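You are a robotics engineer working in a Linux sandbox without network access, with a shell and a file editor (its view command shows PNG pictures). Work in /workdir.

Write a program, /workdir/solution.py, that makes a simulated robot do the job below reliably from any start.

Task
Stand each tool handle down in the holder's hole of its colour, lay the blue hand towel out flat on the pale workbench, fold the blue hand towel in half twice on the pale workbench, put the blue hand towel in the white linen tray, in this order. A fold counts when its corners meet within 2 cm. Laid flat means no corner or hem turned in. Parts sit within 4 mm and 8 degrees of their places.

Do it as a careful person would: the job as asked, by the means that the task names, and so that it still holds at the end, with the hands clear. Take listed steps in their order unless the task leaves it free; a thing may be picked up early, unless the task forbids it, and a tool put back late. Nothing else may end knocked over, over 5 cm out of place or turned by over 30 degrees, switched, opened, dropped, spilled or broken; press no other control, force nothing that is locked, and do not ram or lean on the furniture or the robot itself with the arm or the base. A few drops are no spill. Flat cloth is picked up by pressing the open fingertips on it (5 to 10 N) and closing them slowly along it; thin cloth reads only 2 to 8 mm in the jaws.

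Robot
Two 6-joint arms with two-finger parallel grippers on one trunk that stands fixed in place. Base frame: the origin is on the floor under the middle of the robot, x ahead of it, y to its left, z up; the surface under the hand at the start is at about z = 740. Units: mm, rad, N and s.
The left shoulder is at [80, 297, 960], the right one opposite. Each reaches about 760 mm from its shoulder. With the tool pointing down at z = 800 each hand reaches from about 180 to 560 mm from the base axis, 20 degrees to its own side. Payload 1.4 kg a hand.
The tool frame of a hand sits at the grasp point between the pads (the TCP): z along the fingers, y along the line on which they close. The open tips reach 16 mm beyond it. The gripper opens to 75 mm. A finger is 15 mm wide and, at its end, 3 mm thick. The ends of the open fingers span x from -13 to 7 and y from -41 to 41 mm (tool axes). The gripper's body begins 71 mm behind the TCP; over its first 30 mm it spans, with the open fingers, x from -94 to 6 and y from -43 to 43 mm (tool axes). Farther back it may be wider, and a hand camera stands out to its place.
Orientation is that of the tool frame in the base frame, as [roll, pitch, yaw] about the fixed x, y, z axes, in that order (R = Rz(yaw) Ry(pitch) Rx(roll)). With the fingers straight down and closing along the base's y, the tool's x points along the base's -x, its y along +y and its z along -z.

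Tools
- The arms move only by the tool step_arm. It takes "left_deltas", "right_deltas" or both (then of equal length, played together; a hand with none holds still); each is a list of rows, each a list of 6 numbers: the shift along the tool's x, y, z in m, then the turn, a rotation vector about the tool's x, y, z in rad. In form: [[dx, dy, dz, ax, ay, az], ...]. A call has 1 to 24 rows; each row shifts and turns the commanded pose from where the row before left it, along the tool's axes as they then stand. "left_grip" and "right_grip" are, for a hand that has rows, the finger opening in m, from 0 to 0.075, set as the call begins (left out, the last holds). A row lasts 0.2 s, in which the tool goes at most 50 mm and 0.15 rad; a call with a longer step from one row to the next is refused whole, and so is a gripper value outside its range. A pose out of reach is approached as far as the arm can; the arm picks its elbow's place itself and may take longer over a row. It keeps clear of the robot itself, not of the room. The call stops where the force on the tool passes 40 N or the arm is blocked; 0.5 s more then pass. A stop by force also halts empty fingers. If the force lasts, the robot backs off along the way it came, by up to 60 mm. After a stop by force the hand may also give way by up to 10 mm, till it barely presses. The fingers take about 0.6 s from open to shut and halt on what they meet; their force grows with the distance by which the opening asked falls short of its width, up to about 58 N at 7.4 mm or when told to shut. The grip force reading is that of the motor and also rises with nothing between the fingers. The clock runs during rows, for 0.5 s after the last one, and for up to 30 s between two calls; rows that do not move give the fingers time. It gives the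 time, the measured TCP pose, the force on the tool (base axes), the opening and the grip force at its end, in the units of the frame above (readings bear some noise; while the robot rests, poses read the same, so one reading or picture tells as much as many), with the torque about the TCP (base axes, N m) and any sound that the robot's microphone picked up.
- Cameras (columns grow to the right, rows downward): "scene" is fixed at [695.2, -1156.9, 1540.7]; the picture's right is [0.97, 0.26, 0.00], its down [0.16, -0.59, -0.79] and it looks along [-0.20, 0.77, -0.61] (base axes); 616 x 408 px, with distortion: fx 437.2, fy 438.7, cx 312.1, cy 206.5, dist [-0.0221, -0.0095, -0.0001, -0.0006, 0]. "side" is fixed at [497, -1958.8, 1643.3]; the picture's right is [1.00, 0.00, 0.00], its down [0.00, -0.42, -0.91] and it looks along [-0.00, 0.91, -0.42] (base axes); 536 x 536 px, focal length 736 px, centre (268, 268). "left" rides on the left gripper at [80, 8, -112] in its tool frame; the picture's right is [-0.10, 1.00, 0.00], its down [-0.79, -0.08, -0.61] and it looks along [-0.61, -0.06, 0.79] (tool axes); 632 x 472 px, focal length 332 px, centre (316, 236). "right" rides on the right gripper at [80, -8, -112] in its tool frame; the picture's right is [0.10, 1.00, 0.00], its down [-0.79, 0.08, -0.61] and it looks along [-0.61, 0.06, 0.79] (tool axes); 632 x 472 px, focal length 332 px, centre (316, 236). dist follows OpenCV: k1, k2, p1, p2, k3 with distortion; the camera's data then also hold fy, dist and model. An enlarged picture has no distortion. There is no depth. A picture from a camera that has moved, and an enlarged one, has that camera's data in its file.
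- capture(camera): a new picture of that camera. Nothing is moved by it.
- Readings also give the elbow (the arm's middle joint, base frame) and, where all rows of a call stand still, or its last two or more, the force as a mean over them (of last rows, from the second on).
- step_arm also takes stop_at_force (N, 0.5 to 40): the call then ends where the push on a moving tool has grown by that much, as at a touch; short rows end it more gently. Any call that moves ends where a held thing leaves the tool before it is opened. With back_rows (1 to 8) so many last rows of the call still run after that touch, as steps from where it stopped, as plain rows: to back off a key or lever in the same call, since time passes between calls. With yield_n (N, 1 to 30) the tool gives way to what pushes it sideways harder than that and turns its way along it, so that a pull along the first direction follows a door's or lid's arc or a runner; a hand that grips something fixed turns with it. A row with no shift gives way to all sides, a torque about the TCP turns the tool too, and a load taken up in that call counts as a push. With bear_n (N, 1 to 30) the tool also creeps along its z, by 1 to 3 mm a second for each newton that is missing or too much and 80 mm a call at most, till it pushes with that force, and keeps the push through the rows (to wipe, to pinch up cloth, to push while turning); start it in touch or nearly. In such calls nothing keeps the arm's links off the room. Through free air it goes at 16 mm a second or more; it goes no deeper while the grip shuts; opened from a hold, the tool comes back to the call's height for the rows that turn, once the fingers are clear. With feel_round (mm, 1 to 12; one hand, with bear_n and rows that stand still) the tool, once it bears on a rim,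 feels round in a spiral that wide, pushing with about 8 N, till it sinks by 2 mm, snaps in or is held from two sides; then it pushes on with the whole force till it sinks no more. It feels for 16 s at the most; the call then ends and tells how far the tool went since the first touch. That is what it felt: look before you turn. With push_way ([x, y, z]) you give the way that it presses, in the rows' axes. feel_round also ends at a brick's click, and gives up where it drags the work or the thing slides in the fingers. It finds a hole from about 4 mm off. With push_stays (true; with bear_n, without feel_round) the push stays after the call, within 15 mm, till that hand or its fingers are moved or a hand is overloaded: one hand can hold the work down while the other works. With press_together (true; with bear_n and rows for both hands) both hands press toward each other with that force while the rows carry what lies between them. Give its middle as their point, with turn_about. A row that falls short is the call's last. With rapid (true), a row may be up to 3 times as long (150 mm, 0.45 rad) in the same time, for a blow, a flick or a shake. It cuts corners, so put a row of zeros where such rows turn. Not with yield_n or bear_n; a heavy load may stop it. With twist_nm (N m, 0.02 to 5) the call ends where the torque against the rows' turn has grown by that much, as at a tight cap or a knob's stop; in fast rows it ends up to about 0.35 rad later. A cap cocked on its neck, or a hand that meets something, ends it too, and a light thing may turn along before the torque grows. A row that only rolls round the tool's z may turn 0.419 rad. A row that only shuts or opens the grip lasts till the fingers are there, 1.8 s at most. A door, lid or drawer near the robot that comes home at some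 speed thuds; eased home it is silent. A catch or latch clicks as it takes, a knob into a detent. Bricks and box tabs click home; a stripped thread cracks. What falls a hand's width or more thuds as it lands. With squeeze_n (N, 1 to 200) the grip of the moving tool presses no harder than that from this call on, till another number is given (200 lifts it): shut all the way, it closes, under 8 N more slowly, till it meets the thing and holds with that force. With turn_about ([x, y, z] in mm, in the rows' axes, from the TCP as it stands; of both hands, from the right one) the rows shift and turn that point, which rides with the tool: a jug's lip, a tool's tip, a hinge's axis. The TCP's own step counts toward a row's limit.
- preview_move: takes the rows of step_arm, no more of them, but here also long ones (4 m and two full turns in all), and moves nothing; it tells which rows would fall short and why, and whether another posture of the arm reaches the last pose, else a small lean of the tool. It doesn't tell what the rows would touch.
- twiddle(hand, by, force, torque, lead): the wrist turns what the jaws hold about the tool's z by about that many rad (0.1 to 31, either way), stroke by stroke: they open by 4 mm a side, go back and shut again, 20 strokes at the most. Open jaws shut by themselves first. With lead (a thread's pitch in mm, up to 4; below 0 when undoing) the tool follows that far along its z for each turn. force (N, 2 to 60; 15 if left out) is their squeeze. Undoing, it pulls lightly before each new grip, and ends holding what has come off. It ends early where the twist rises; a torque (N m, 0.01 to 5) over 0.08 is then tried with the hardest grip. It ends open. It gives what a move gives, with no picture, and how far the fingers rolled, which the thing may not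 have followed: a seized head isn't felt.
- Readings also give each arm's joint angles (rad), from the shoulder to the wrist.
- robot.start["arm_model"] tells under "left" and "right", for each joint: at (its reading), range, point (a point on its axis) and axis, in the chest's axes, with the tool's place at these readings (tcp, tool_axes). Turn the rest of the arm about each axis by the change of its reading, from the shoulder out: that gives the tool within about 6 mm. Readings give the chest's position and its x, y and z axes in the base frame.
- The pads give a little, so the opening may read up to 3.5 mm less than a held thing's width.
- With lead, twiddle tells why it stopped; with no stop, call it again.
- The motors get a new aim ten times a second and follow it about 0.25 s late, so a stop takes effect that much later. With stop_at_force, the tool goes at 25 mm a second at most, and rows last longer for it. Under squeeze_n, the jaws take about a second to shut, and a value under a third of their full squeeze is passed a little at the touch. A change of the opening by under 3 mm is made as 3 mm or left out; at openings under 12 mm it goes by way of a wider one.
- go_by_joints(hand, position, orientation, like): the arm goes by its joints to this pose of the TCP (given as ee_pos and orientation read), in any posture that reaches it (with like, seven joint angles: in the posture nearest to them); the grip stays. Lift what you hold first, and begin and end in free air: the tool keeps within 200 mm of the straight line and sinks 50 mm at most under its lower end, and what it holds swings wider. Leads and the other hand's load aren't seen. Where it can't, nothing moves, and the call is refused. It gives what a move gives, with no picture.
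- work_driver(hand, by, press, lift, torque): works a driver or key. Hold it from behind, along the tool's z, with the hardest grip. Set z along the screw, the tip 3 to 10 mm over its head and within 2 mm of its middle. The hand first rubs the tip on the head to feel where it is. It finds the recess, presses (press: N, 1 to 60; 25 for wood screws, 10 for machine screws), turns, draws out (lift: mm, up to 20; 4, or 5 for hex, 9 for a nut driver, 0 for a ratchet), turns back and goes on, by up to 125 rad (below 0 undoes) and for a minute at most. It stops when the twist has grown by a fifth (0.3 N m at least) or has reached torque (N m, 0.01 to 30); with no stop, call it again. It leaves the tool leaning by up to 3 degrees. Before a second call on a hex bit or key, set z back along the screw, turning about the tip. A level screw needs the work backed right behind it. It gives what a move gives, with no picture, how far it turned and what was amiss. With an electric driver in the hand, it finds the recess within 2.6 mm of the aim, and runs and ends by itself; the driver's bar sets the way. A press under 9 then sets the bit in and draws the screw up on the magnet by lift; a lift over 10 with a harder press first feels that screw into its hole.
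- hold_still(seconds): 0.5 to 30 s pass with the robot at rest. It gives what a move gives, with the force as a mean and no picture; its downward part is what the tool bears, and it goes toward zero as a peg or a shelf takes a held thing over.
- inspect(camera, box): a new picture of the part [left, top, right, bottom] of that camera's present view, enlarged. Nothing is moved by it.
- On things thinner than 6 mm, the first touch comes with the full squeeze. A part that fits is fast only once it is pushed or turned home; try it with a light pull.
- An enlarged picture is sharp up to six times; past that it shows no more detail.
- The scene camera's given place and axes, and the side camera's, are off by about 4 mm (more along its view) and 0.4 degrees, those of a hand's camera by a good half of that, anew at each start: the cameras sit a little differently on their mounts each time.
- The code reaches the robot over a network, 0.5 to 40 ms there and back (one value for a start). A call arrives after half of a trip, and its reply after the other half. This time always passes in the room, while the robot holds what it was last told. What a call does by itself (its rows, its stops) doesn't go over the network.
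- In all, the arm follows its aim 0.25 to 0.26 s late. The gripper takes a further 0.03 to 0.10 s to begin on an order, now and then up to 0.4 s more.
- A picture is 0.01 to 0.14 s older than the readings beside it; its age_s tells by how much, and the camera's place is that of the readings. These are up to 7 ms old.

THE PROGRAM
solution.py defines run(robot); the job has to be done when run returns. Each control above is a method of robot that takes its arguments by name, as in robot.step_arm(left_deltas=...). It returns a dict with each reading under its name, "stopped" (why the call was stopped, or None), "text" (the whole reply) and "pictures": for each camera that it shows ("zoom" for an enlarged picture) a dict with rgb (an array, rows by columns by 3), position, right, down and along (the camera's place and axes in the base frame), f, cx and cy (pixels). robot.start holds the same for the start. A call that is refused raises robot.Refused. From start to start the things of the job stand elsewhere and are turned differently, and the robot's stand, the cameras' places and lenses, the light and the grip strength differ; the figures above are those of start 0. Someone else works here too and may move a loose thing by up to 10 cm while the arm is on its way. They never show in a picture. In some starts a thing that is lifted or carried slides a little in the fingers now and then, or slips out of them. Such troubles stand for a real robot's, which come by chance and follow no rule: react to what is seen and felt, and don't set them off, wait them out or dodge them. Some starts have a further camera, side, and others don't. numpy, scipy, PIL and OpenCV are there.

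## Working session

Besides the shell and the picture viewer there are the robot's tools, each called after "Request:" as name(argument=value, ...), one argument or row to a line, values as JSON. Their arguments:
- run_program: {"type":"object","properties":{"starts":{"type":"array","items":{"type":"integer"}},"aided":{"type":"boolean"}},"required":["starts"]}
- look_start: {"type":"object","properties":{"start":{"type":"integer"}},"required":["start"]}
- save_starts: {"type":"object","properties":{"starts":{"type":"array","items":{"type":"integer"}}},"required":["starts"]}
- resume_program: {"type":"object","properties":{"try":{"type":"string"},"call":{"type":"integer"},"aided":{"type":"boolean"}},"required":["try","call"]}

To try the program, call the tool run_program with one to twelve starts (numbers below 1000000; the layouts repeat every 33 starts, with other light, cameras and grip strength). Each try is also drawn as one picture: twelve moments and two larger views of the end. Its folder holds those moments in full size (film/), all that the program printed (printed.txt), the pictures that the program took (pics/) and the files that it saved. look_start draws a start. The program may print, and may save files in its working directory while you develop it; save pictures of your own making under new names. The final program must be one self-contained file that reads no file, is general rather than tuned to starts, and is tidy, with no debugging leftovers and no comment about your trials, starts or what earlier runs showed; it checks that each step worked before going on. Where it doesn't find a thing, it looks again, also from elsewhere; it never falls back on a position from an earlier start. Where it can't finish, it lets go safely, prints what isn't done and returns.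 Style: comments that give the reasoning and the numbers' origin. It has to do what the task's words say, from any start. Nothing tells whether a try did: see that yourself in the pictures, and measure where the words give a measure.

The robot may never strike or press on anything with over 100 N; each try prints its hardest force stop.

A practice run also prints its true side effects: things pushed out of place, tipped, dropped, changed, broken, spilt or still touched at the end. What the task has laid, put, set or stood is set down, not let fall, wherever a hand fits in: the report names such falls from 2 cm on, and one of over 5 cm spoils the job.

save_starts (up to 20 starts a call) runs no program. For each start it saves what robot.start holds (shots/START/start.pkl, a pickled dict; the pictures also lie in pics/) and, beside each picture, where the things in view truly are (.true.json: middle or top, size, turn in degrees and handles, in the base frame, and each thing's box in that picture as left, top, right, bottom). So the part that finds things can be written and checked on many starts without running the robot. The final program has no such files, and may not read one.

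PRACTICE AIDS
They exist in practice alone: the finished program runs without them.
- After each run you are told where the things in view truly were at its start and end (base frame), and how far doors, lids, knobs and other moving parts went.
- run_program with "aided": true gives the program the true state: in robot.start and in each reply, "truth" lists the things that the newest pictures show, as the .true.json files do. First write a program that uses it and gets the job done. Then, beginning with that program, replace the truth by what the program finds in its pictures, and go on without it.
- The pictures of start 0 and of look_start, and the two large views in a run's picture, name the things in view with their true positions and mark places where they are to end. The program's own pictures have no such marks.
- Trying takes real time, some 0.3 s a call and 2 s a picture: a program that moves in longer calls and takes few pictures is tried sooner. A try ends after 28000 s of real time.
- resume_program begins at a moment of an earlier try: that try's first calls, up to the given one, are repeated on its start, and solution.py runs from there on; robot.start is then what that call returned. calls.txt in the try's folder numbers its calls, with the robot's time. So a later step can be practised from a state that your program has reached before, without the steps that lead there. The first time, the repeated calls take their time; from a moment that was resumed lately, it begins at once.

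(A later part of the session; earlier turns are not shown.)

View /tmp/m.png

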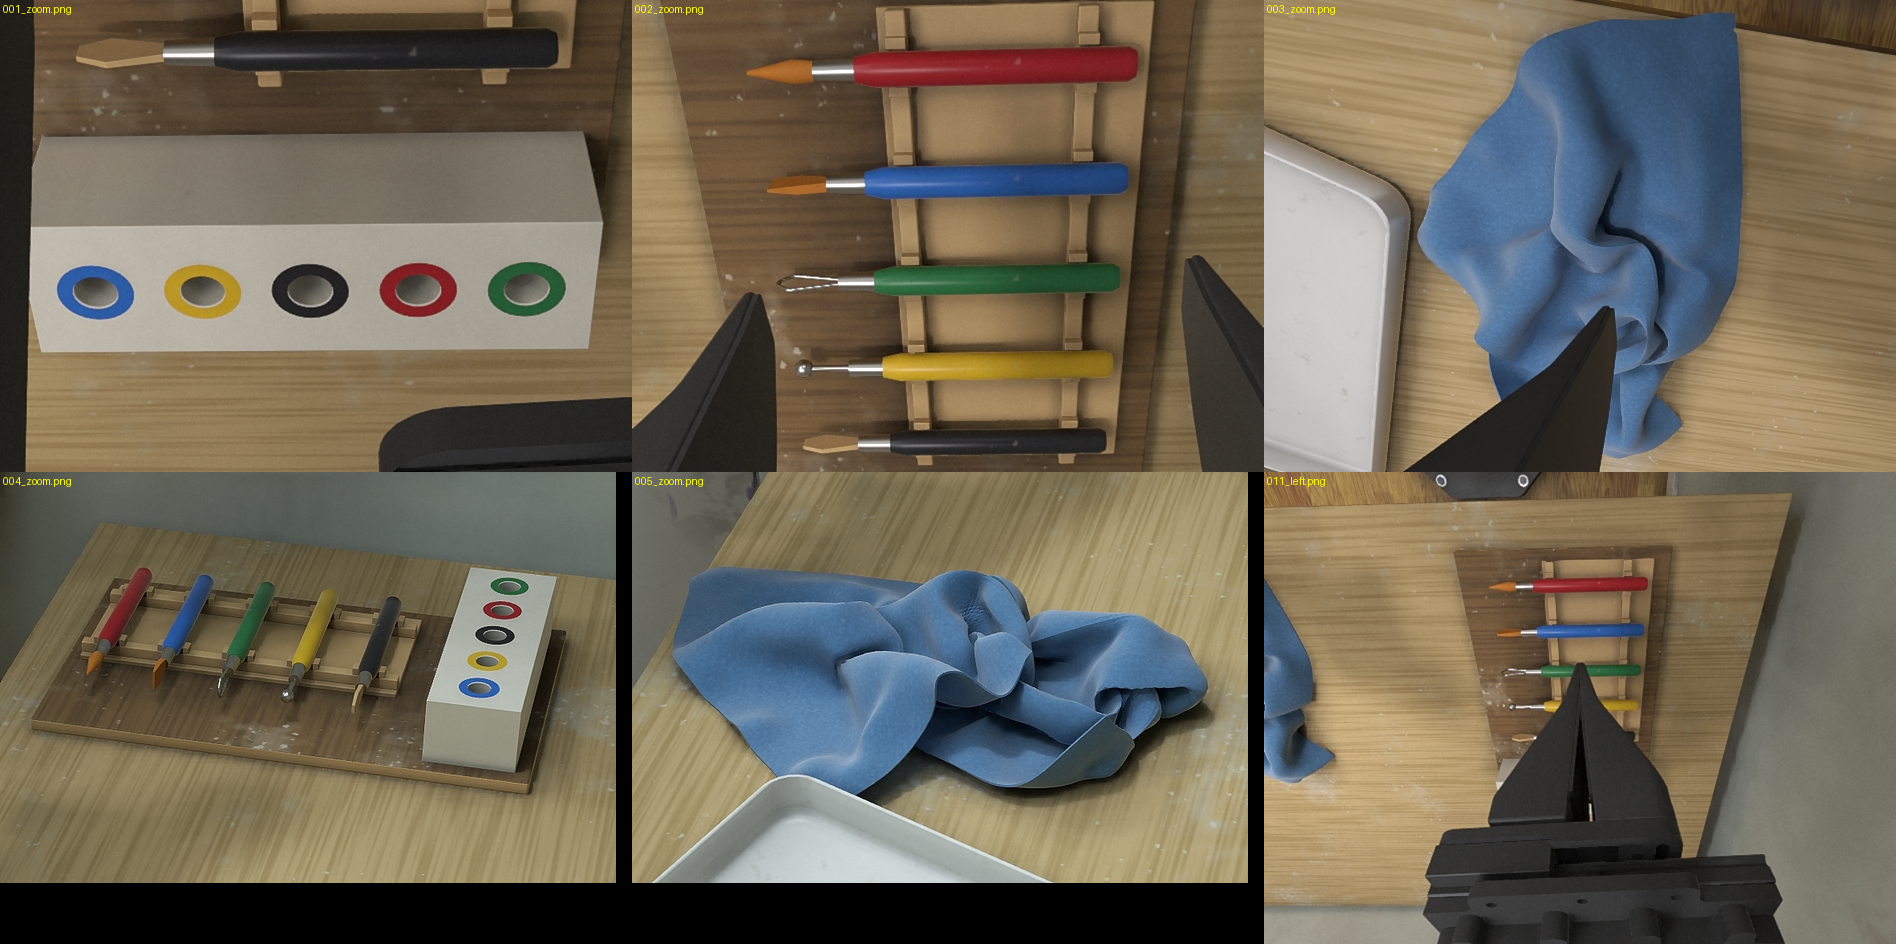

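View /workdir/runs/003_start0/film.png

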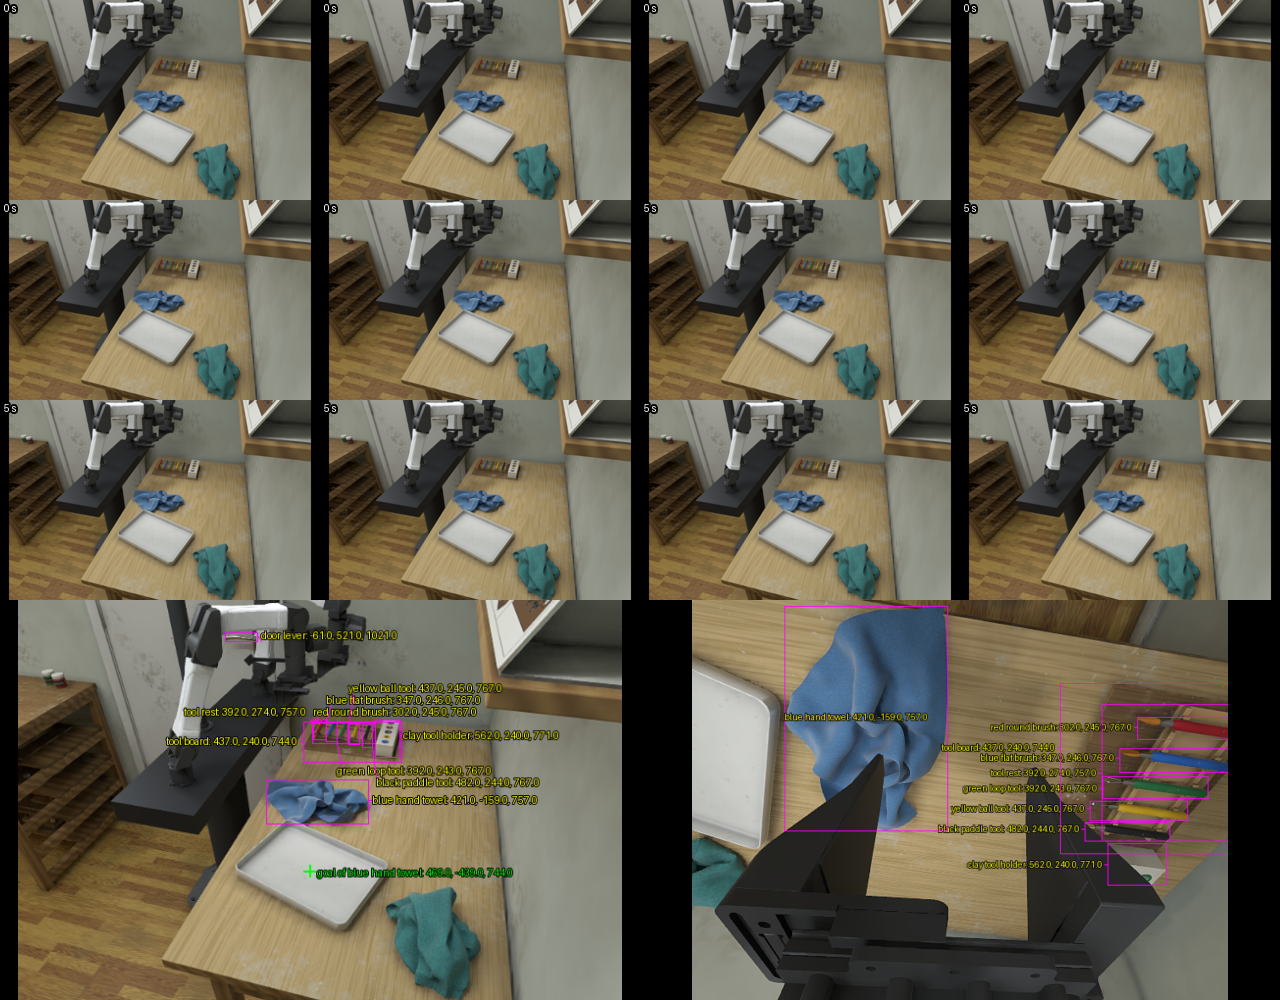

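```bash
mkdir -p /workdir/exp; cd /workdir; which gcc g++ cc clang; cat > exp/base.py <<'EOF'
import numpy as np, time, os, sys, pickle
from scipy.spatial.transform import Rotation as Rot
DOWN=np.array([[-1.,0,0],[0,1,0],[0,0,-1]])
def Rz(a): return Rot.from_rotvec([0,0,np.radians(a)]).as_matrix()
def Ry(a): return Rot.from_rotvec([0,np.radians(a),0]).as_matrix()
def Rx(a): return Rot.from_rotvec([np.radians(a),0,0]).as_matrix()
def rpy(o): return Rot.from_euler('xyz',o).as_matrix()
class B:
    def __init__(s,robot):
        s.r=robot; s.last=robot.start; s.log=[]
        s.cmd={h:s.meas(h) for h in('left','right')}
        s.log.append(('start',None,{k:v for k,v in robot.start.items() if k!='pictures'},dict(s.cmd)))
    def meas(s,h): return np.array(s.last[h+'_ee_pos']),rpy(s.last[h+'_orientation'])
    def rows(s,h,p,R,n):
        p0,R0=s.cmd[h]; w=Rot.from_matrix(R0.T@R).as_rotvec()/n; out=[]; Rc=R0
        for i in range(n):
            out.append(list(Rc.T@(p-p0)/n/1000)+list(w)); Rc=Rc@Rot.from_rotvec(w).as_matrix()
        return out
    def move(s,T,step=40,ang=0.12,**kw):
        n=1
        for h,(p,R) in T.items():
            p0,R0=s.cmd[h]
            n=max(n,int(np.ceil(np.linalg.norm(np.array(p)-p0)/step)),int(np.ceil(Rot.from_matrix(R0.T@R).magnitude()/ang)))
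        rows={h:s.rows(h,np.array(p,float),R,n) for h,(p,R) in T.items()}
        for i in range(0,n,24):
            r=s.r.step_arm(**{h+'_deltas':v[i:i+24] for h,v in rows.items()},**kw); s.last=r
            if r['stopped']: print('STOP',r['stopped']); break
        for h,(p,R) in T.items(): s.cmd[h]=(np.array(p,float),R)
        if r['stopped']:
            for h in T: s.cmd[h]=s.meas(h)
        s.log.append(('move',kw,{k:v for k,v in r.items() if k!='pictures'},dict(s.cmd)))
        return r
    def err(s,h):
        p,R=s.meas(h); pc,Rc=s.cmd[h]
        return np.round(p-pc,1), np.round(np.degrees(Rot.from_matrix(R@Rc.T).as_rotvec()),2)
    def cap(s,c,box=None):
        r=s.r.capture(camera=c) if box is None else s.r.inspect(camera=c,box=box)
        pic=r['pictures'][c if box is None else 'zoom']
        s.log.append(('pic',c,pic,{k:v for k,v in s.last.items() if k!='pictures'},r.get('truth')))
        return pic
    def save(s): pickle.dump(s.log,open('log.pkl','wb'))
EOF
cat > exp/cal1.py <<'EOF'
def run(robot):
    b=B(robot)
    rng=np.random.default_rng(1)
    b.cap('scene')
    b.move({'right':([300,-330,980],DOWN)})
    L=[([300,250,980],0,0,0),([380,250,930],0,0,0),([450,250,880],0,0,0),([380,250,930],0,0,0),([300,250,900],0,-15,0),([420,250,900],0,-30,0),([500,250,900],0,-45,0),([500,200,890],10,-45,0),
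       ([420,150,900],30,-20,0),([400,240,900],-45,0,0),([400,240,900],-90,0,0),([400,220,860],-90,-30,0),([320,220,860],-90,-45,0),([450,220,860],-90,-45,0),([400,200,950],-60,0,0),
       ([400,200,950],45,0,0),([400,150,950],80,0,0),([350,100,950],0,0,20),([350,100,950],0,0,-20),([400,0,900],0,0,0),([300,0,860],-30,0,0),([450,50,860],-30,-20,0),([300,250,980],0,0,0),([300,250,1100],0,15,0),([300,330,1000],0,0,0)]
    for p,yaw,pitch,roll in L:
        b.move({'left':(p,Rz(yaw)@Ry(pitch)@Rx(roll)@DOWN)})
        print('L',p,yaw,pitch,roll,b.err('left'),b.last['left_joint angles'],b.last['left_force'])
        b.cap('left')
    L=[([300,-250,980],0,0,0),([380,-200,930],0,0,0),([450,-150,880],0,0,0),([380,-100,930],30,0,0),([300,-50,900],45,-15,0),([420,0,900],45,-30,0),([450,50,900],45,-45,0),([400,0,950],0,-20,0),
       ([400,-100,950],90,0,0),([400,-100,950],-45,0,0),([350,-100,950],0,0,20),([350,-100,950],0,0,-20),([350,-100,1100],0,15,0),([300,-250,980],0,0,0)]
    for p,yaw,pitch,roll in L:
        b.move({'right':(p,Rz(yaw)@Ry(pitch)@Rx(roll)@DOWN)})
        print('R',p,yaw,pitch,roll,b.err('right'),b.last['right_joint angles'],b.last['right_force'])
        b.cap('right')
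    b.save()
EOF
cat exp/base.py exp/cal1.py > solution.py
```

```text
which: no gcc in (/usr/local/sbin:/usr/local/bin:/usr/sbin:/usr/bin:/sbin:/bin)
which: no g++ in (/usr/local/sbin:/usr/local/bin:/usr/sbin:/usr/bin:/sbin:/bin)
which: no cc in (/usr/local/sbin:/usr/local/bin:/usr/sbin:/usr/bin:/sbin:/bin)
which: no clang in (/usr/local/sbin:/usr/local/bin:/usr/sbin:/usr/bin:/sbin:/bin)
```

Request:
run_program(
  starts=[0,1,2],
  aided=true,
)

```text
start 0: the program ran to its end; ended at 67 s after 80 calls; force stops 0; side effects: none; picture: runs/004_start0/film.png
truly, at the start (base frame, mm): clay tool holder middle [562.0, 240.0, 771.0], turned -90.0 degrees; red round brush middle [302.0, 245.0, 767.0], turned 135.0 degrees; blue flat brush middle [347.0, 246.0, 767.0], turned 135.0 degrees; green loop tool middle [392.0, 243.0, 767.0], turned 134.0 degrees; yellow ball tool middle [437.0, 245.0, 767.0], turned 139.0 degrees; black paddle tool middle [482.0, 244.0, 767.0], turned 137.0 degrees; blue hand towel middle [421.0, -159.0, 757.0], its own corners [[488.0, -135.0, 741.0], [516.0, -221.0, 789.0], [389.0, -273.0, 741.0], [226.0, -81.0, 734.0]], 35% lying open; pale workbench top [582.0, -150.0, 740.0], turned -90.0 degrees; kit tray top [469.0, -439.0, 744.0], turned -109.0 degrees; tool rest middle [392.0, 274.0, 757.0], turned -90.0 degrees; tool board middle [437.0, 240.0, 744.0], turned -90.0 degrees; door lever middle [-61.0, 521.0, 1021.0], turned to -0.0 degrees (shut 0.0, open 40.0)
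truly, at the end (base frame, mm): clay tool holder middle [562.0, 240.0, 771.0], turned -90.0 degrees; red round brush middle [302.0, 245.0, 767.0], turned 135.0 degrees; blue flat brush middle [347.0, 246.0, 767.0], turned 135.0 degrees; green loop tool middle [392.0, 243.0, 767.0], turned 134.0 degrees; yellow ball tool middle [437.0, 245.0, 767.0], turned 139.0 degrees; black paddle tool middle [482.0, 244.0, 767.0], turned 137.0 degrees; blue hand towel middle [421.0, -159.0, 757.0], its own corners [[488.0, -135.0, 741.0], [516.0, -221.0, 789.0], [389.0, -273.0, 741.0], [226.0, -81.0, 734.0]], 35% lying open; pale workbench top [582.0, -150.0, 740.0], turned -90.0 degrees; kit tray top [469.0, -439.0, 744.0], turned -109.0 degrees; tool rest middle [392.0, 274.0, 757.0], turned -90.0 degrees; white linen tray middle [469.0, -439.0, 755.0], turned -109.0 degrees; tool board middle [437.0, 240.0, 744.0], turned -90.0 degrees; door lever middle [-61.0, 521.0, 1021.0], turned to -0.0 degrees (shut 0.0, open 40.0)
truly, parts that move: door lever turns from 0 (shut) to 40 (open) degrees: -0 at the start, -0 to -0 on the way, -0 at the end
-4.73, -4.43, 22.71])) [0.164, -0.197, 0.0, 2.075, 1.161, 1.522, 0.564] [0.5, -2.1, -0.7]
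L [300, 250, 1100] 0 15 0 (array([-45.3, -10.8, -72.8]), array([ -3.88, -12.03,  23.25])) [0.098, -0.106, 0.0, 1.758, 1.503, 1.442, 0.489] [-2.5, -1.3, -3.7]
L [300, 330, 1000] 0 0 0 (array([-61.1, -21.2, -74.7]), array([ -4.18, -10.  ,  23.04])) [-0.169, -0.353, 0.0, 2.321, 0.997, 1.504, 0.241] [3.8, -2.0, 0.9]
R [300, -250, 980] 0 0 0 (array([-3.5, -1.5, -0.4]), array([-0.02,  0.4 ,  0.09])) [0.171, 0.052, 0.0, 1.773, 1.321, 1.569, 0.169] [-4.5, -0.8, -2.1]
R [380, -200, 930] 0 0 0 (array([-3.1, -1.9,  2.3]), array([0.09, 0.23, 0.09])) [0.264, 0.405, 0.0, 1.525, 1.213, 1.567, 0.264] [-4.9, -2.1, -2.0]
R [450, -150, 880] 0 0 0 (array([-1. , -2.3,  3.7]), array([ 0.38, -0.52,  0.09])) [0.328, 0.77, 0.0, 1.141, 1.22, 1.567, 0.326] [-4.5, -0.7, -0.1]
R [380, -100, 930] 30 0 0 (array([ 2.5,  0.8, -4.7]), array([-0.08,  0.55, -0.57])) [0.552, 0.621, 0.0, 1.229, 1.3, 1.567, 0.038] [2.9, 1.9, -1.8]
R [300, -50, 900] 45 -15 0 (array([ 1.1,  1.1, -2.4]), array([-0.3 ,  0.82, -0.52])) [0.803, 0.271, 0.0, 1.836, 0.789, 1.571, 0.028] [2.9, 3.4, 0.0]
R [420, 0, 900] 45 -30 0 (array([-5.1, -2.2,  0.2]), array([-0.74,  0.28, -0.18])) [0.691, 0.473, 0.0, 1.593, 0.565, 1.531, -0.082] [-5.8, -3.7, -0.5]
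R [450, 50, 900] 45 -45 0 (array([ 2.5, -1.2,  8.4]), array([ 0.05, -0.65, -0.02])) [0.717, 0.499, 0.0, 1.649, 0.199, 1.527, -0.052] [2.0, 2.2, 1.7]
R [400, 0, 950] 0 -20 0 (array([-2.5,  0.4,  1.5]), array([ 0.36, -0.11,  0.62])) [0.749, 0.595, 0.0, 1.155, 1.122, 1.799, 0.709] [-3.8, -4.7, -2.6]
R [400, -100, 950] 90 0 0 (array([1.5, 3.2, 0.6]), array([ 0.11, -0.61, -0.13])) [0.628, 0.593, 0.0, 1.169, 1.37, 1.574, -0.941] [2.1, 1.9, 1.0]
R [400, -100, 950] -45 0 0 (array([-0.1,  2.1, -4.4]), array([-0.56,  0.71,  0.91])) [0.433, 0.56, 0.0, 1.241, 1.354, 1.574, 1.204] [7.6, 3.6, 1.1]
R [350, -100, 950] 0 0 20 (array([ 0.4,  0.8, -3.6]), array([-0.77,  0.63, -0.26])) [0.41, 0.333, 0.0, 1.609, 1.07, 1.26, 0.436] [5.6, 3.2, 1.3]
R [350, -100, 950] 0 0 -20 (array([-1.5, -1.6,  0. ]), array([ 4.04, -0.28,  0.22])) [0.635, 0.613, 0.0, 1.171, 1.522, 1.798, 0.653] [-4.1, -4.3, -1.9]
R [350, -100, 1100] 0 15 0 (array([  -1.4,   -1.7, -149.7]), array([-15.8 , -15.33,   2.23])) [0.635, 0.611, 0.0, 1.171, 1.522, 1.798, 0.651] [0.9, 0.3, -0.3]
R [300, -250, 980] 0 0 0 (array([  33. ,  -29.6, -112.1]), array([-15.84, -14.56,   1.92])) [0.243, 0.093, 0.0, 2.201, 0.656, 1.895, 0.176] [3.9, 1.2, -0.6]

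start 1: the program ran to its end; ended at 68 s after 80 calls; force stops 0; side effects: none; picture: runs/004_start1/film.png
truly, at the start (base frame, mm): clay tool holder middle [512.0, 290.0, 771.0], turned -90.0 degrees; red round brush middle [252.0, 295.0, 767.0], turned 135.0 degrees; blue flat brush middle [297.0, 296.0, 767.0], turned 135.0 degrees; green loop tool middle [342.0, 293.0, 767.0], turned 134.0 degrees; yellow ball tool middle [387.0, 295.0, 767.0], turned 139.0 degrees; black paddle tool middle [432.0, 294.0, 767.0], turned 137.0 degrees; blue hand towel middle [371.0, -108.0, 757.0], its own corners [[438.0, -85.0, 741.0], [466.0, -171.0, 789.0], [339.0, -223.0, 741.0], [176.0, -31.0, 734.0]], 35% lying open; pale workbench top [532.0, -100.0, 740.0], turned -90.0 degrees; kit tray top [396.0, -505.0, 744.0], turned -87.0 degrees; tool rest middle [342.0, 324.0, 757.0], turned -90.0 degrees; tool board middle [387.0, 290.0, 744.0], turned -90.0 degrees
truly, at the end (base frame, mm): clay tool holder middle [512.0, 290.0, 771.0], turned -90.0 degrees; red round brush middle [252.0, 295.0, 767.0], turned 135.0 degrees; blue flat brush middle [297.0, 296.0, 767.0], turned 135.0 degrees; green loop tool middle [342.0, 293.0, 767.0], turned 134.0 degrees; yellow ball tool middle [387.0, 295.0, 767.0], turned 139.0 degrees; black paddle tool middle [432.0, 294.0, 767.0], turned 137.0 degrees; blue hand towel middle [371.0, -108.0, 757.0], its own corners [[438.0, -85.0, 741.0], [466.0, -171.0, 789.0], [339.0, -223.0, 741.0], [176.0, -31.0, 734.0]], 35% lying open; pale workbench top [532.0, -100.0, 740.0], turned -90.0 degrees; kit tray top [396.0, -505.0, 744.0], turned -87.0 degrees; tool rest middle [342.0, 324.0, 757.0], turned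 -90.0 degrees; tool board middle [387.0, 290.0, 744.0], turned -90.0 degrees; white linen tray middle [396.0, -505.0, 755.0], turned -87.0 degrees; door lever middle [-111.0, 571.0, 1021.0], turned to -0.0 degrees (shut 0.0, open 40.0)
truly, parts that move: door lever turns from 0 (shut) to 40 (open) degrees: -0 at the start, -0 to -0 on the way, -0 at the end
 , -4.47, 19.06])) [0.162, -0.169, 0.0, 2.046, 1.169, 1.529, 0.497] [0.8, -1.3, 0.5]
L [300, 250, 1100] 0 15 0 (array([-46.2,  -7.4, -74.7]), array([ -2.75, -10.44,  20.02])) [0.105, -0.075, 0.0, 1.738, 1.525, 1.461, 0.442] [-3.1, -0.3, -2.3]
L [300, 330, 1000] 0 0 0 (array([-51.7, -15. , -76.4]), array([-3.72, -9.87, 20.23])) [-0.178, -0.302, 0.0, 2.293, 0.979, 1.506, 0.182] [2.8, 0.2, 1.2]
R [300, -250, 980] 0 0 0 (array([-3.3, -2.3, -0.6]), array([0.02, 0.52, 0.09])) [0.168, 0.056, 0.0, 1.773, 1.321, 1.571, 0.166] [-4.1, -1.3, -1.8]
R [380, -200, 930] 0 0 0 (array([-3.2, -2.5,  0. ]), array([0.09, 0.4 , 0.09])) [0.264, 0.408, 0.0, 1.529, 1.21, 1.569, 0.26] [-3.2, -1.7, -2.1]
R [450, -150, 880] 0 0 0 (array([-0.1, -1.5,  2.5]), array([ 0.32, -0.4 ,  0.21])) [0.328, 0.78, 0.0, 1.127, 1.225, 1.567, 0.326] [-6.8, -2.0, -1.2]
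R [380, -100, 930] 30 0 0 (array([ 2.9,  0.6, -3.9]), array([ 0.09,  0.25, -0.52])) [0.552, 0.618, 0.0, 1.23, 1.297, 1.567, 0.035] [3.5, 0.9, 0.4]
R [300, -50, 900] 45 -15 0 (array([ 0.5, -0.6, -1.6]), array([-0.38,  0.9 , -0.58])) [0.799, 0.264, 0.0, 1.838, 0.792, 1.571, 0.026] [2.7, 2.3, 1.5]
R [420, 0, 900] 45 -30 0 (array([-4.5, -1.6,  0.8]), array([-0.59,  0.27, -0.41])) [0.691, 0.473, 0.0, 1.592, 0.564, 1.531, -0.079] [-5.8, -3.4, -1.4]
R [450, 50, 900] 45 -45 0 (array([ 1.4, -1.5,  7.4]), array([-0.13, -0.59, -0.21])) [0.719, 0.499, 0.0, 1.649, 0.201, 1.532, -0.049] [-2.5, -1.4, 1.3]
R [400, 0, 950] 0 -20 0 (array([-1.1, -0.9,  2. ]), array([ 0.46, -0.11,  0.43])) [0.745, 0.593, 0.0, 1.154, 1.124, 1.799, 0.709] [-3.1, -3.9, -1.8]
R [400, -100, 950] 90 0 0 (array([ 1.7,  2.4, -0.9]), array([-0.12, -0.38, -0.18])) [0.627, 0.597, 0.0, 1.171, 1.368, 1.576, -0.941] [-0.5, -0.2, 0.3]
R [400, -100, 950] -45 0 0 (array([-1.1,  0.8, -3.8]), array([-0.39,  0.55,  0.79])) [0.431, 0.553, 0.0, 1.251, 1.349, 1.574, 1.203] [0.2, 0.6, -0.2]
R [350, -100, 950] 0 0 20 (array([ 0.1, -0.3, -3.1]), array([-0.66,  0.52, -0.32])) [0.408, 0.328, 0.0, 1.613, 1.068, 1.26, 0.435] [4.5, 2.5, 1.6]
R [350, -100, 950] 0 0 -20 (array([-1.2, -1.7, -0.3]), array([ 3.98, -0.22,  0.39])) [0.635, 0.614, 0.0, 1.169, 1.522, 1.798, 0.646] [-3.7, -4.7, -1.3]
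R [350, -100, 1100] 0 15 0 (array([  -1.4,   -2.2, -149.8]), array([-15.89, -15.06,   2.4 ])) [0.634, 0.614, 0.0, 1.168, 1.524, 1.796, 0.646] [-2.0, -2.2, -0.5]
R [300, -250, 980] 0 0 0 (array([  32.9,  -28.5, -111.9]), array([-15.84, -14.45,   1.99])) [0.244, 0.093, 0.0, 2.199, 0.66, 1.894, 0.178] [2.1, 1.3, -0.2]

start 2: the program ran to its end; ended at 66 s after 80 calls; force stops 0; side effects: none; picture: runs/004_start2/film.png
truly, at the start (base frame, mm): clay tool holder middle [512.0, 240.0, 771.0], turned -90.0 degrees; red round brush middle [252.0, 245.0, 767.0], turned 135.0 degrees; blue flat brush middle [297.0, 246.0, 767.0], turned 135.0 degrees; green loop tool middle [342.0, 243.0, 767.0], turned 134.0 degrees; yellow ball tool middle [387.0, 245.0, 767.0], turned 139.0 degrees; black paddle tool middle [432.0, 244.0, 767.0], turned 137.0 degrees; blue hand towel middle [371.0, -159.0, 757.0], its own corners [[438.0, -135.0, 741.0], [466.0, -221.0, 789.0], [339.0, -273.0, 741.0], [176.0, -81.0, 734.0]], 35% lying open; pale workbench top [532.0, -150.0, 740.0], turned -90.0 degrees; kit tray top [424.0, -437.0, 744.0], turned -96.0 degrees; tool rest middle [342.0, 274.0, 757.0], turned -90.0 degrees; tool board middle [387.0, 240.0, 744.0], turned -90.0 degrees
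truly, at the end (base frame, mm): clay tool holder middle [512.0, 240.0, 771.0], turned -90.0 degrees; red round brush middle [252.0, 245.0, 767.0], turned 135.0 degrees; blue flat brush middle [297.0, 246.0, 767.0], turned 135.0 degrees; green loop tool middle [342.0, 243.0, 767.0], turned 134.0 degrees; yellow ball tool middle [387.0, 245.0, 767.0], turned 139.0 degrees; black paddle tool middle [432.0, 244.0, 767.0], turned 137.0 degrees; blue hand towel middle [371.0, -159.0, 757.0], its own corners [[438.0, -135.0, 741.0], [466.0, -221.0, 789.0], [339.0, -273.0, 741.0], [176.0, -81.0, 734.0]], 35% lying open; pale workbench top [532.0, -150.0, 740.0], turned -90.0 degrees; kit tray top [424.0, -437.0, 744.0], turned -96.0 degrees; tool rest middle [342.0, 274.0, 757.0], turned -90.0 degrees; white linen tray middle [424.0, -437.0, 755.0], turned -96.0 degrees; tool board middle [387.0, 240.0, 744.0], turned -90.0 degrees; door lever middle [-111.0, 521.0, 1021.0], turned to -0.0 degrees (shut 0.0, open 40.0)
truly, parts that move: door lever turns from 0 (shut) to 40 (open) degrees: -0 at the start, -0 to -0 on the way, -0 at the end
 -4.8, 22.4])) [0.166, -0.204, 0.0, 2.077, 1.161, 1.52, 0.559] [3.3, 0.1, 0.9]
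L [300, 250, 1100] 0 15 0 (array([-52.2,  -9.6, -72.8]), array([ -3.25, -10.68,  23.24])) [0.098, -0.11, 0.0, 1.763, 1.525, 1.447, 0.492] [-1.9, -0.6, -3.1]
L [300, 330, 1000] 0 0 0 (array([-60.8, -21.4, -74.5]), array([ -4.22, -10.16,  23.59])) [-0.169, -0.356, 0.0, 2.323, 0.995, 1.506, 0.251] [3.5, -0.4, 0.9]
R [300, -250, 980] 0 0 0 (array([-3.8, -1.1, -0.4]), array([-0.21,  0.29,  0.15])) [0.175, 0.051, 0.0, 1.777, 1.319, 1.573, 0.173] [-3.2, -1.1, -1.8]
R [380, -200, 930] 0 0 0 (array([-3.8, -0.8,  2.5]), array([0.02, 0.  , 0.09])) [0.269, 0.401, 0.0, 1.531, 1.211, 1.571, 0.267] [-3.3, -1.2, -1.4]
R [450, -150, 880] 0 0 0 (array([ 0.4, -2.5,  3. ]), array([ 0.26, -0.52,  0.21])) [0.326, 0.777, 0.0, 1.131, 1.223, 1.569, 0.325] [-6.4, -2.7, -1.9]
R [380, -100, 930] 30 0 0 (array([ 2.7,  1.2, -4.8]), array([-0.02,  0.45, -0.92])) [0.552, 0.62, 0.0, 1.229, 1.299, 1.567, 0.042] [2.6, 2.5, -0.2]
R [300, -50, 900] 45 -15 0 (array([ 1.2, -0.3, -2.4]), array([-0.29,  0.74, -0.6 ])) [0.799, 0.264, 0.0, 1.843, 0.784, 1.573, 0.026] [3.0, 2.3, 0.7]
R [420, 0, 900] 45 -30 0 (array([-2.5, -2.1,  2.1]), array([-0.35,  0.1 , -0.38])) [0.686, 0.475, 0.0, 1.587, 0.565, 1.527, -0.082] [-4.5, -4.1, -1.5]
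R [450, 50, 900] 45 -45 0 (array([ 2.9, -2.5,  8.1]), array([-0.01, -0.71, -0.21])) [0.716, 0.497, 0.0, 1.653, 0.197, 1.529, -0.052] [-1.3, -1.3, 1.8]
R [400, 0, 950] 0 -20 0 (array([-1.7,  0.5,  2.5]), array([ 0.57, -0.11,  0.41])) [0.747, 0.595, 0.0, 1.15, 1.126, 1.798, 0.71] [-4.6, -3.9, -1.9]
R [400, -100, 950] 90 0 0 (array([ 0.3,  2.9, -3.4]), array([-0.11,  0.09, -0.01])) [0.628, 0.6, 0.0, 1.176, 1.368, 1.573, -0.942] [-0.9, 0.4, -0.5]
R [400, -100, 950] -45 0 0 (array([-0.8,  1.7, -3.9]), array([-0.43,  0.59,  0.62])) [0.433, 0.553, 0.0, 1.253, 1.347, 1.573, 1.208] [5.7, 2.6, 1.8]
R [350, -100, 950] 0 0 20 (array([ 0.2,  1.3, -3.2]), array([-0.6 ,  0.57, -0.32])) [0.41, 0.332, 0.0, 1.611, 1.068, 1.258, 0.438] [5.7, 2.3, 1.2]
R [350, -100, 950] 0 0 -20 (array([ 2.5,  0.8, -1.3]), array([ 4.5 , -1.09,  0.07])) [0.634, 0.616, 0.0, 1.164, 1.508, 1.798, 0.654] [-3.4, -4.8, -1.5]
R [350, -100, 1100] 0 15 0 (array([   2.6,    0.8, -151. ]), array([-15.34, -15.98,   1.78])) [0.634, 0.616, 0.0, 1.164, 1.508, 1.798, 0.653] [-2.0, -2.2, -1.4]
R [300, -250, 980] 0 0 0 (array([  33. ,  -30.1, -113.8]), array([-16.09, -14.5 ,   2.24])) [0.243, 0.096, 0.0, 2.206, 0.649, 1.899, 0.173] [3.0, 1.3, -0.2]
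```

```bash
cd /workdir; ls runs; cat runs/*_start0/printed.txt | tail -40
```

```text
003_start0
004_start0
004_start1
004_start2
chest axes: [[1.0, 0.0, 0.0], [0.0, 1.0, 0.0], [0.0, 0.0, 1.0]]
L [300, 250, 980] 0 0 0 (array([1.6, 0.7, 2.7]), array([-0.66, -0.57, -0.04])) [0.166, 0.054, 0.0, 1.756, 1.318, 1.56, 0.164] [0.4, 0.9, 0.7]
L [380, 250, 930] 0 0 0 (array([-3.5, -2.7,  1. ]), array([-0.49, -0.11,  0.03])) [0.141, 0.365, 0.0, 1.588, 1.187, 1.562, 0.141] [-5.3, 0.4, -1.6]
L [450, 250, 880] 0 0 0 (array([ 0.6, -3.2,  2.3]), array([-0.49, -0.8 , -0.04])) [0.119, 0.677, 0.0, 1.302, 1.147, 1.564, 0.12] [-6.7, 0.8, -1.2]
L [380, 250, 930] 0 0 0 (array([ 1.7,  0.2, -3.5]), array([-0.38,  0.4 ,  0.04])) [0.131, 0.393, 0.0, 1.567, 1.189, 1.564, 0.133] [5.0, -0.9, 0.6]
L [300, 250, 900] 0 -15 0 (array([0.8, 0.3, 0.6]), array([-0.03,  0.91, -0.04])) [0.202, -0.112, 0.0, 2.238, 0.777, 1.62, 0.195] [3.0, -0.7, -0.5]
L [420, 250, 900] 0 -30 0 (array([-3.7, -2.8, -0.7]), array([-0.43,  0.21, -0.15])) [0.164, 0.096, 0.0, 2.094, 0.436, 1.644, 0.143] [-4.3, 0.6, 0.1]
L [500, 250, 900] 0 -45 0 (array([-3.7, -2.8,  0.8]), array([-0.35,  0.19, -0.2 ])) [0.147, 0.22, 0.0, 2.065, 0.079, 1.669, 0.106] [-1.6, -1.3, -0.4]
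L [500, 200, 890] 10 -45 0 (array([-0.6,  1.5,  2.1]), array([-0.33, -0.56, -0.26])) [0.307, 0.297, 0.0, 1.998, 0.11, 1.899, 0.353] [-5.8, 3.5, -0.4]
L [420, 150, 900] 30 -20 0 (array([0.5, 4.1, 1.5]), array([ 0.03, -0.44,  0.33])) [0.419, 0.379, 0.0, 1.674, 0.873, 1.857, 0.918] [-2.6, 3.1, -0.2]
L [400, 240, 900] -45 0 0 (array([-1.6, -1.6,  2. ]), array([ 0.31, -0.39,  0.22])) [0.248, 0.445, 0.0, 1.59, 1.1, 1.578, -0.534] [-4.7, 1.0, -1.0]
L [400, 240, 900] -90 0 0 (array([ 0.7,  1.6, -2.8]), array([0.28, 0.38, 0.93])) [0.293, 0.372, 0.0, 1.716, 1.061, 1.574, -1.262] [3.0, -0.2, 0.5]
L [400, 220, 860] -90 -30 0 (array([ 1.6, -0.3,  3.7]), array([ 0.61, -0.63,  0.14])) [0.108, 0.337, 0.0, 1.906, 0.826, 1.063, -1.443] [2.9, -1.2, 0.9]
L [320, 220, 860] -90 -45 0 (array([ 0.4,  0.2, -0.8]), array([0.82, 0.72, 0.05])) [-0.017, 0.129, 0.0, 2.265, 0.777, 0.799, -1.593] [4.0, -0.4, -0.2]
L [450, 220, 860] -90 -45 0 (array([0.1, 4.1, 1.7]), array([ 0.59, -1.01,  0.09])) [-0.023, 0.545, 0.0, 1.677, 0.925, 0.796, -1.6] [-5.6, -0.5, 0.1]
L [400, 200, 950] -60 0 0 (array([-1.1,  1.1,  0.8]), array([-0.54, -0.21,  0.09])) [0.36, 0.44, 0.0, 1.4, 1.295, 1.564, -0.686] [-5.1, 2.6, -1.8]
L [400, 200, 950] 45 0 0 (array([-0.4, -1.1, -3.3]), array([-0.09,  0.63, -0.74])) [0.187, 0.424, 0.0, 1.443, 1.286, 1.567, 0.958] [5.1, -1.6, 1.9]
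L [400, 150, 950] 80 0 0 (array([ 0.9,  1.1, -1.9]), array([ 0.11,  0.6 , -0.1 ])) [0.293, 0.368, 0.0, 1.513, 1.269, 1.569, 1.688] [4.3, -0.3, 0.1]
L [350, 100, 950] 0 0 20 (array([27.5,  7. , -2.9]), array([-8.28, -7.19, 23.7 ])) [0.529, 0.593, 0.0, 1.182, 1.463, 1.752, 0.969] [1.1, 0.9, -0.5]
L [350, 100, 950] 0 0 -20 (array([14.6, 14.4, -3.4]), array([-4.31, -4.08, 23.37])) [0.332, 0.136, 0.0, 1.885, 0.78, 1.288, 0.78] [3.7, -1.6, 0.6]
L [400, 0, 900] 0 0 0 (array([51.6, 42.1, 12.3]), array([-5.72, -4.17, 22.93])) [0.497, 0.827, 0.0, 0.929, 1.269, 1.541, 0.901] [-6.5, 3.6, -1.8]
L [300, 0, 860] -30 0 0 (array([64.5, -1.2,  2. ]), array([-4.46, -3.53, 23.86])) [0.723, 0.717, 0.0, 1.312, 1.014, 1.573, 0.616] [3.7, -2.2, 0.3]
L [450, 50, 860] -30 -20 0 (array([29.7, 50.4,  5.5]), array([-4.8 , -3.37, 23.17])) [0.443, 0.576, 0.0, 1.555, 0.583, 1.651, 0.316] [2.7, -2.3, -1.4]
L [300, 250, 980] 0 0 0 (array([-40.5, -15.1, -20. ]), array([-4.73, -4.43, 22.71])) [0.164, -0.197, 0.0, 2.075, 1.161, 1.522, 0.564] [0.5, -2.1, -0.7]
L [300, 250, 1100] 0 15 0 (array([-45.3, -10.8, -72.8]), array([ -3.88, -12.03,  23.25])) [0.098, -0.106, 0.0, 1.758, 1.503, 1.442, 0.489] [-2.5, -1.3, -3.7]
L [300, 330, 1000] 0 0 0 (array([-61.1, -21.2, -74.7]), array([ -4.18, -10.  ,  23.04])) [-0.169, -0.353, 0.0, 2.321, 0.997, 1.504, 0.241] [3.8, -2.0, 0.9]
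R [300, -250, 980] 0 0 0 (array([-3.5, -1.5, -0.4]), array([-0.02,  0.4 ,  0.09])) [0.171, 0.052, 0.0, 1.773, 1.321, 1.569, 0.169] [-4.5, -0.8, -2.1]
R [380, -200, 930] 0 0 0 (array([-3.1, -1.9,  2.3]), array([0.09, 0.23, 0.09])) [0.264, 0.405, 0.0, 1.525, 1.213, 1.567, 0.264] [-4.9, -2.1, -2.0]
R [450, -150, 880] 0 0 0 (array([-1. , -2.3,  3.7]), array([ 0.38, -0.52,  0.09])) [0.328, 0.77, 0.0, 1.141, 1.22, 1.567, 0.326] [-4.5, -0.7, -0.1]
R [380, -100, 930] 30 0 0 (array([ 2.5,  0.8, -4.7]), array([-0.08,  0.55, -0.57])) [0.552, 0.621, 0.0, 1.229, 1.3, 1.567, 0.038] [2.9, 1.9, -1.8]
R [300, -50, 900] 45 -15 0 (array([ 1.1,  1.1, -2.4]), array([-0.3 ,  0.82, -0.52])) [0.803, 0.271, 0.0, 1.836, 0.789, 1.571, 0.028] [2.9, 3.4, 0.0]
R [420, 0, 900] 45 -30 0 (array([-5.1, -2.2,  0.2]), array([-0.74,  0.28, -0.18])) [0.691, 0.473, 0.0, 1.593, 0.565, 1.531, -0.082] [-5.8, -3.7, -0.5]
R [450, 50, 900] 45 -45 0 (array([ 2.5, -1.2,  8.4]), array([ 0.05, -0.65, -0.02])) [0.717, 0.499, 0.0, 1.649, 0.199, 1.527, -0.052] [2.0, 2.2, 1.7]
R [400, 0, 950] 0 -20 0 (array([-2.5,  0.4,  1.5]), array([ 0.36, -0.11,  0.62])) [0.749, 0.595, 0.0, 1.155, 1.122, 1.799, 0.709] [-3.8, -4.7, -2.6]
R [400, -100, 950] 90 0 0 (array([1.5, 3.2, 0.6]), array([ 0.11, -0.61, -0.13])) [0.628, 0.593, 0.0, 1.169, 1.37, 1.574, -0.941] [2.1, 1.9, 1.0]
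R [400, -100, 950] -45 0 0 (array([-0.1,  2.1, -4.4]), array([-0.56,  0.71,  0.91])) [0.433, 0.56, 0.0, 1.241, 1.354, 1.574, 1.204] [7.6, 3.6, 1.1]
R [350, -100, 950] 0 0 20 (array([ 0.4,  0.8, -3.6]), array([-0.77,  0.63, -0.26])) [0.41, 0.333, 0.0, 1.609, 1.07, 1.26, 0.436] [5.6, 3.2, 1.3]
R [350, -100, 950] 0 0 -20 (array([-1.5, -1.6,  0. ]), array([ 4.04, -0.28,  0.22])) [0.635, 0.613, 0.0, 1.171, 1.522, 1.798, 0.653] [-4.1, -4.3, -1.9]
R [350, -100, 1100] 0 15 0 (array([  -1.4,   -1.7, -149.7]), array([-15.8 , -15.33,   2.23])) [0.635, 0.611, 0.0, 1.171, 1.522, 1.798, 0.651] [0.9, 0.3, -0.3]
R [300, -250, 980] 0 0 0 (array([  33. ,  -29.6, -112.1]), array([-15.84, -14.56,   1.92])) [0.243, 0.093, 0.0, 2.201, 0.656, 1.895, 0.176] [3.9, 1.2, -0.6]
```

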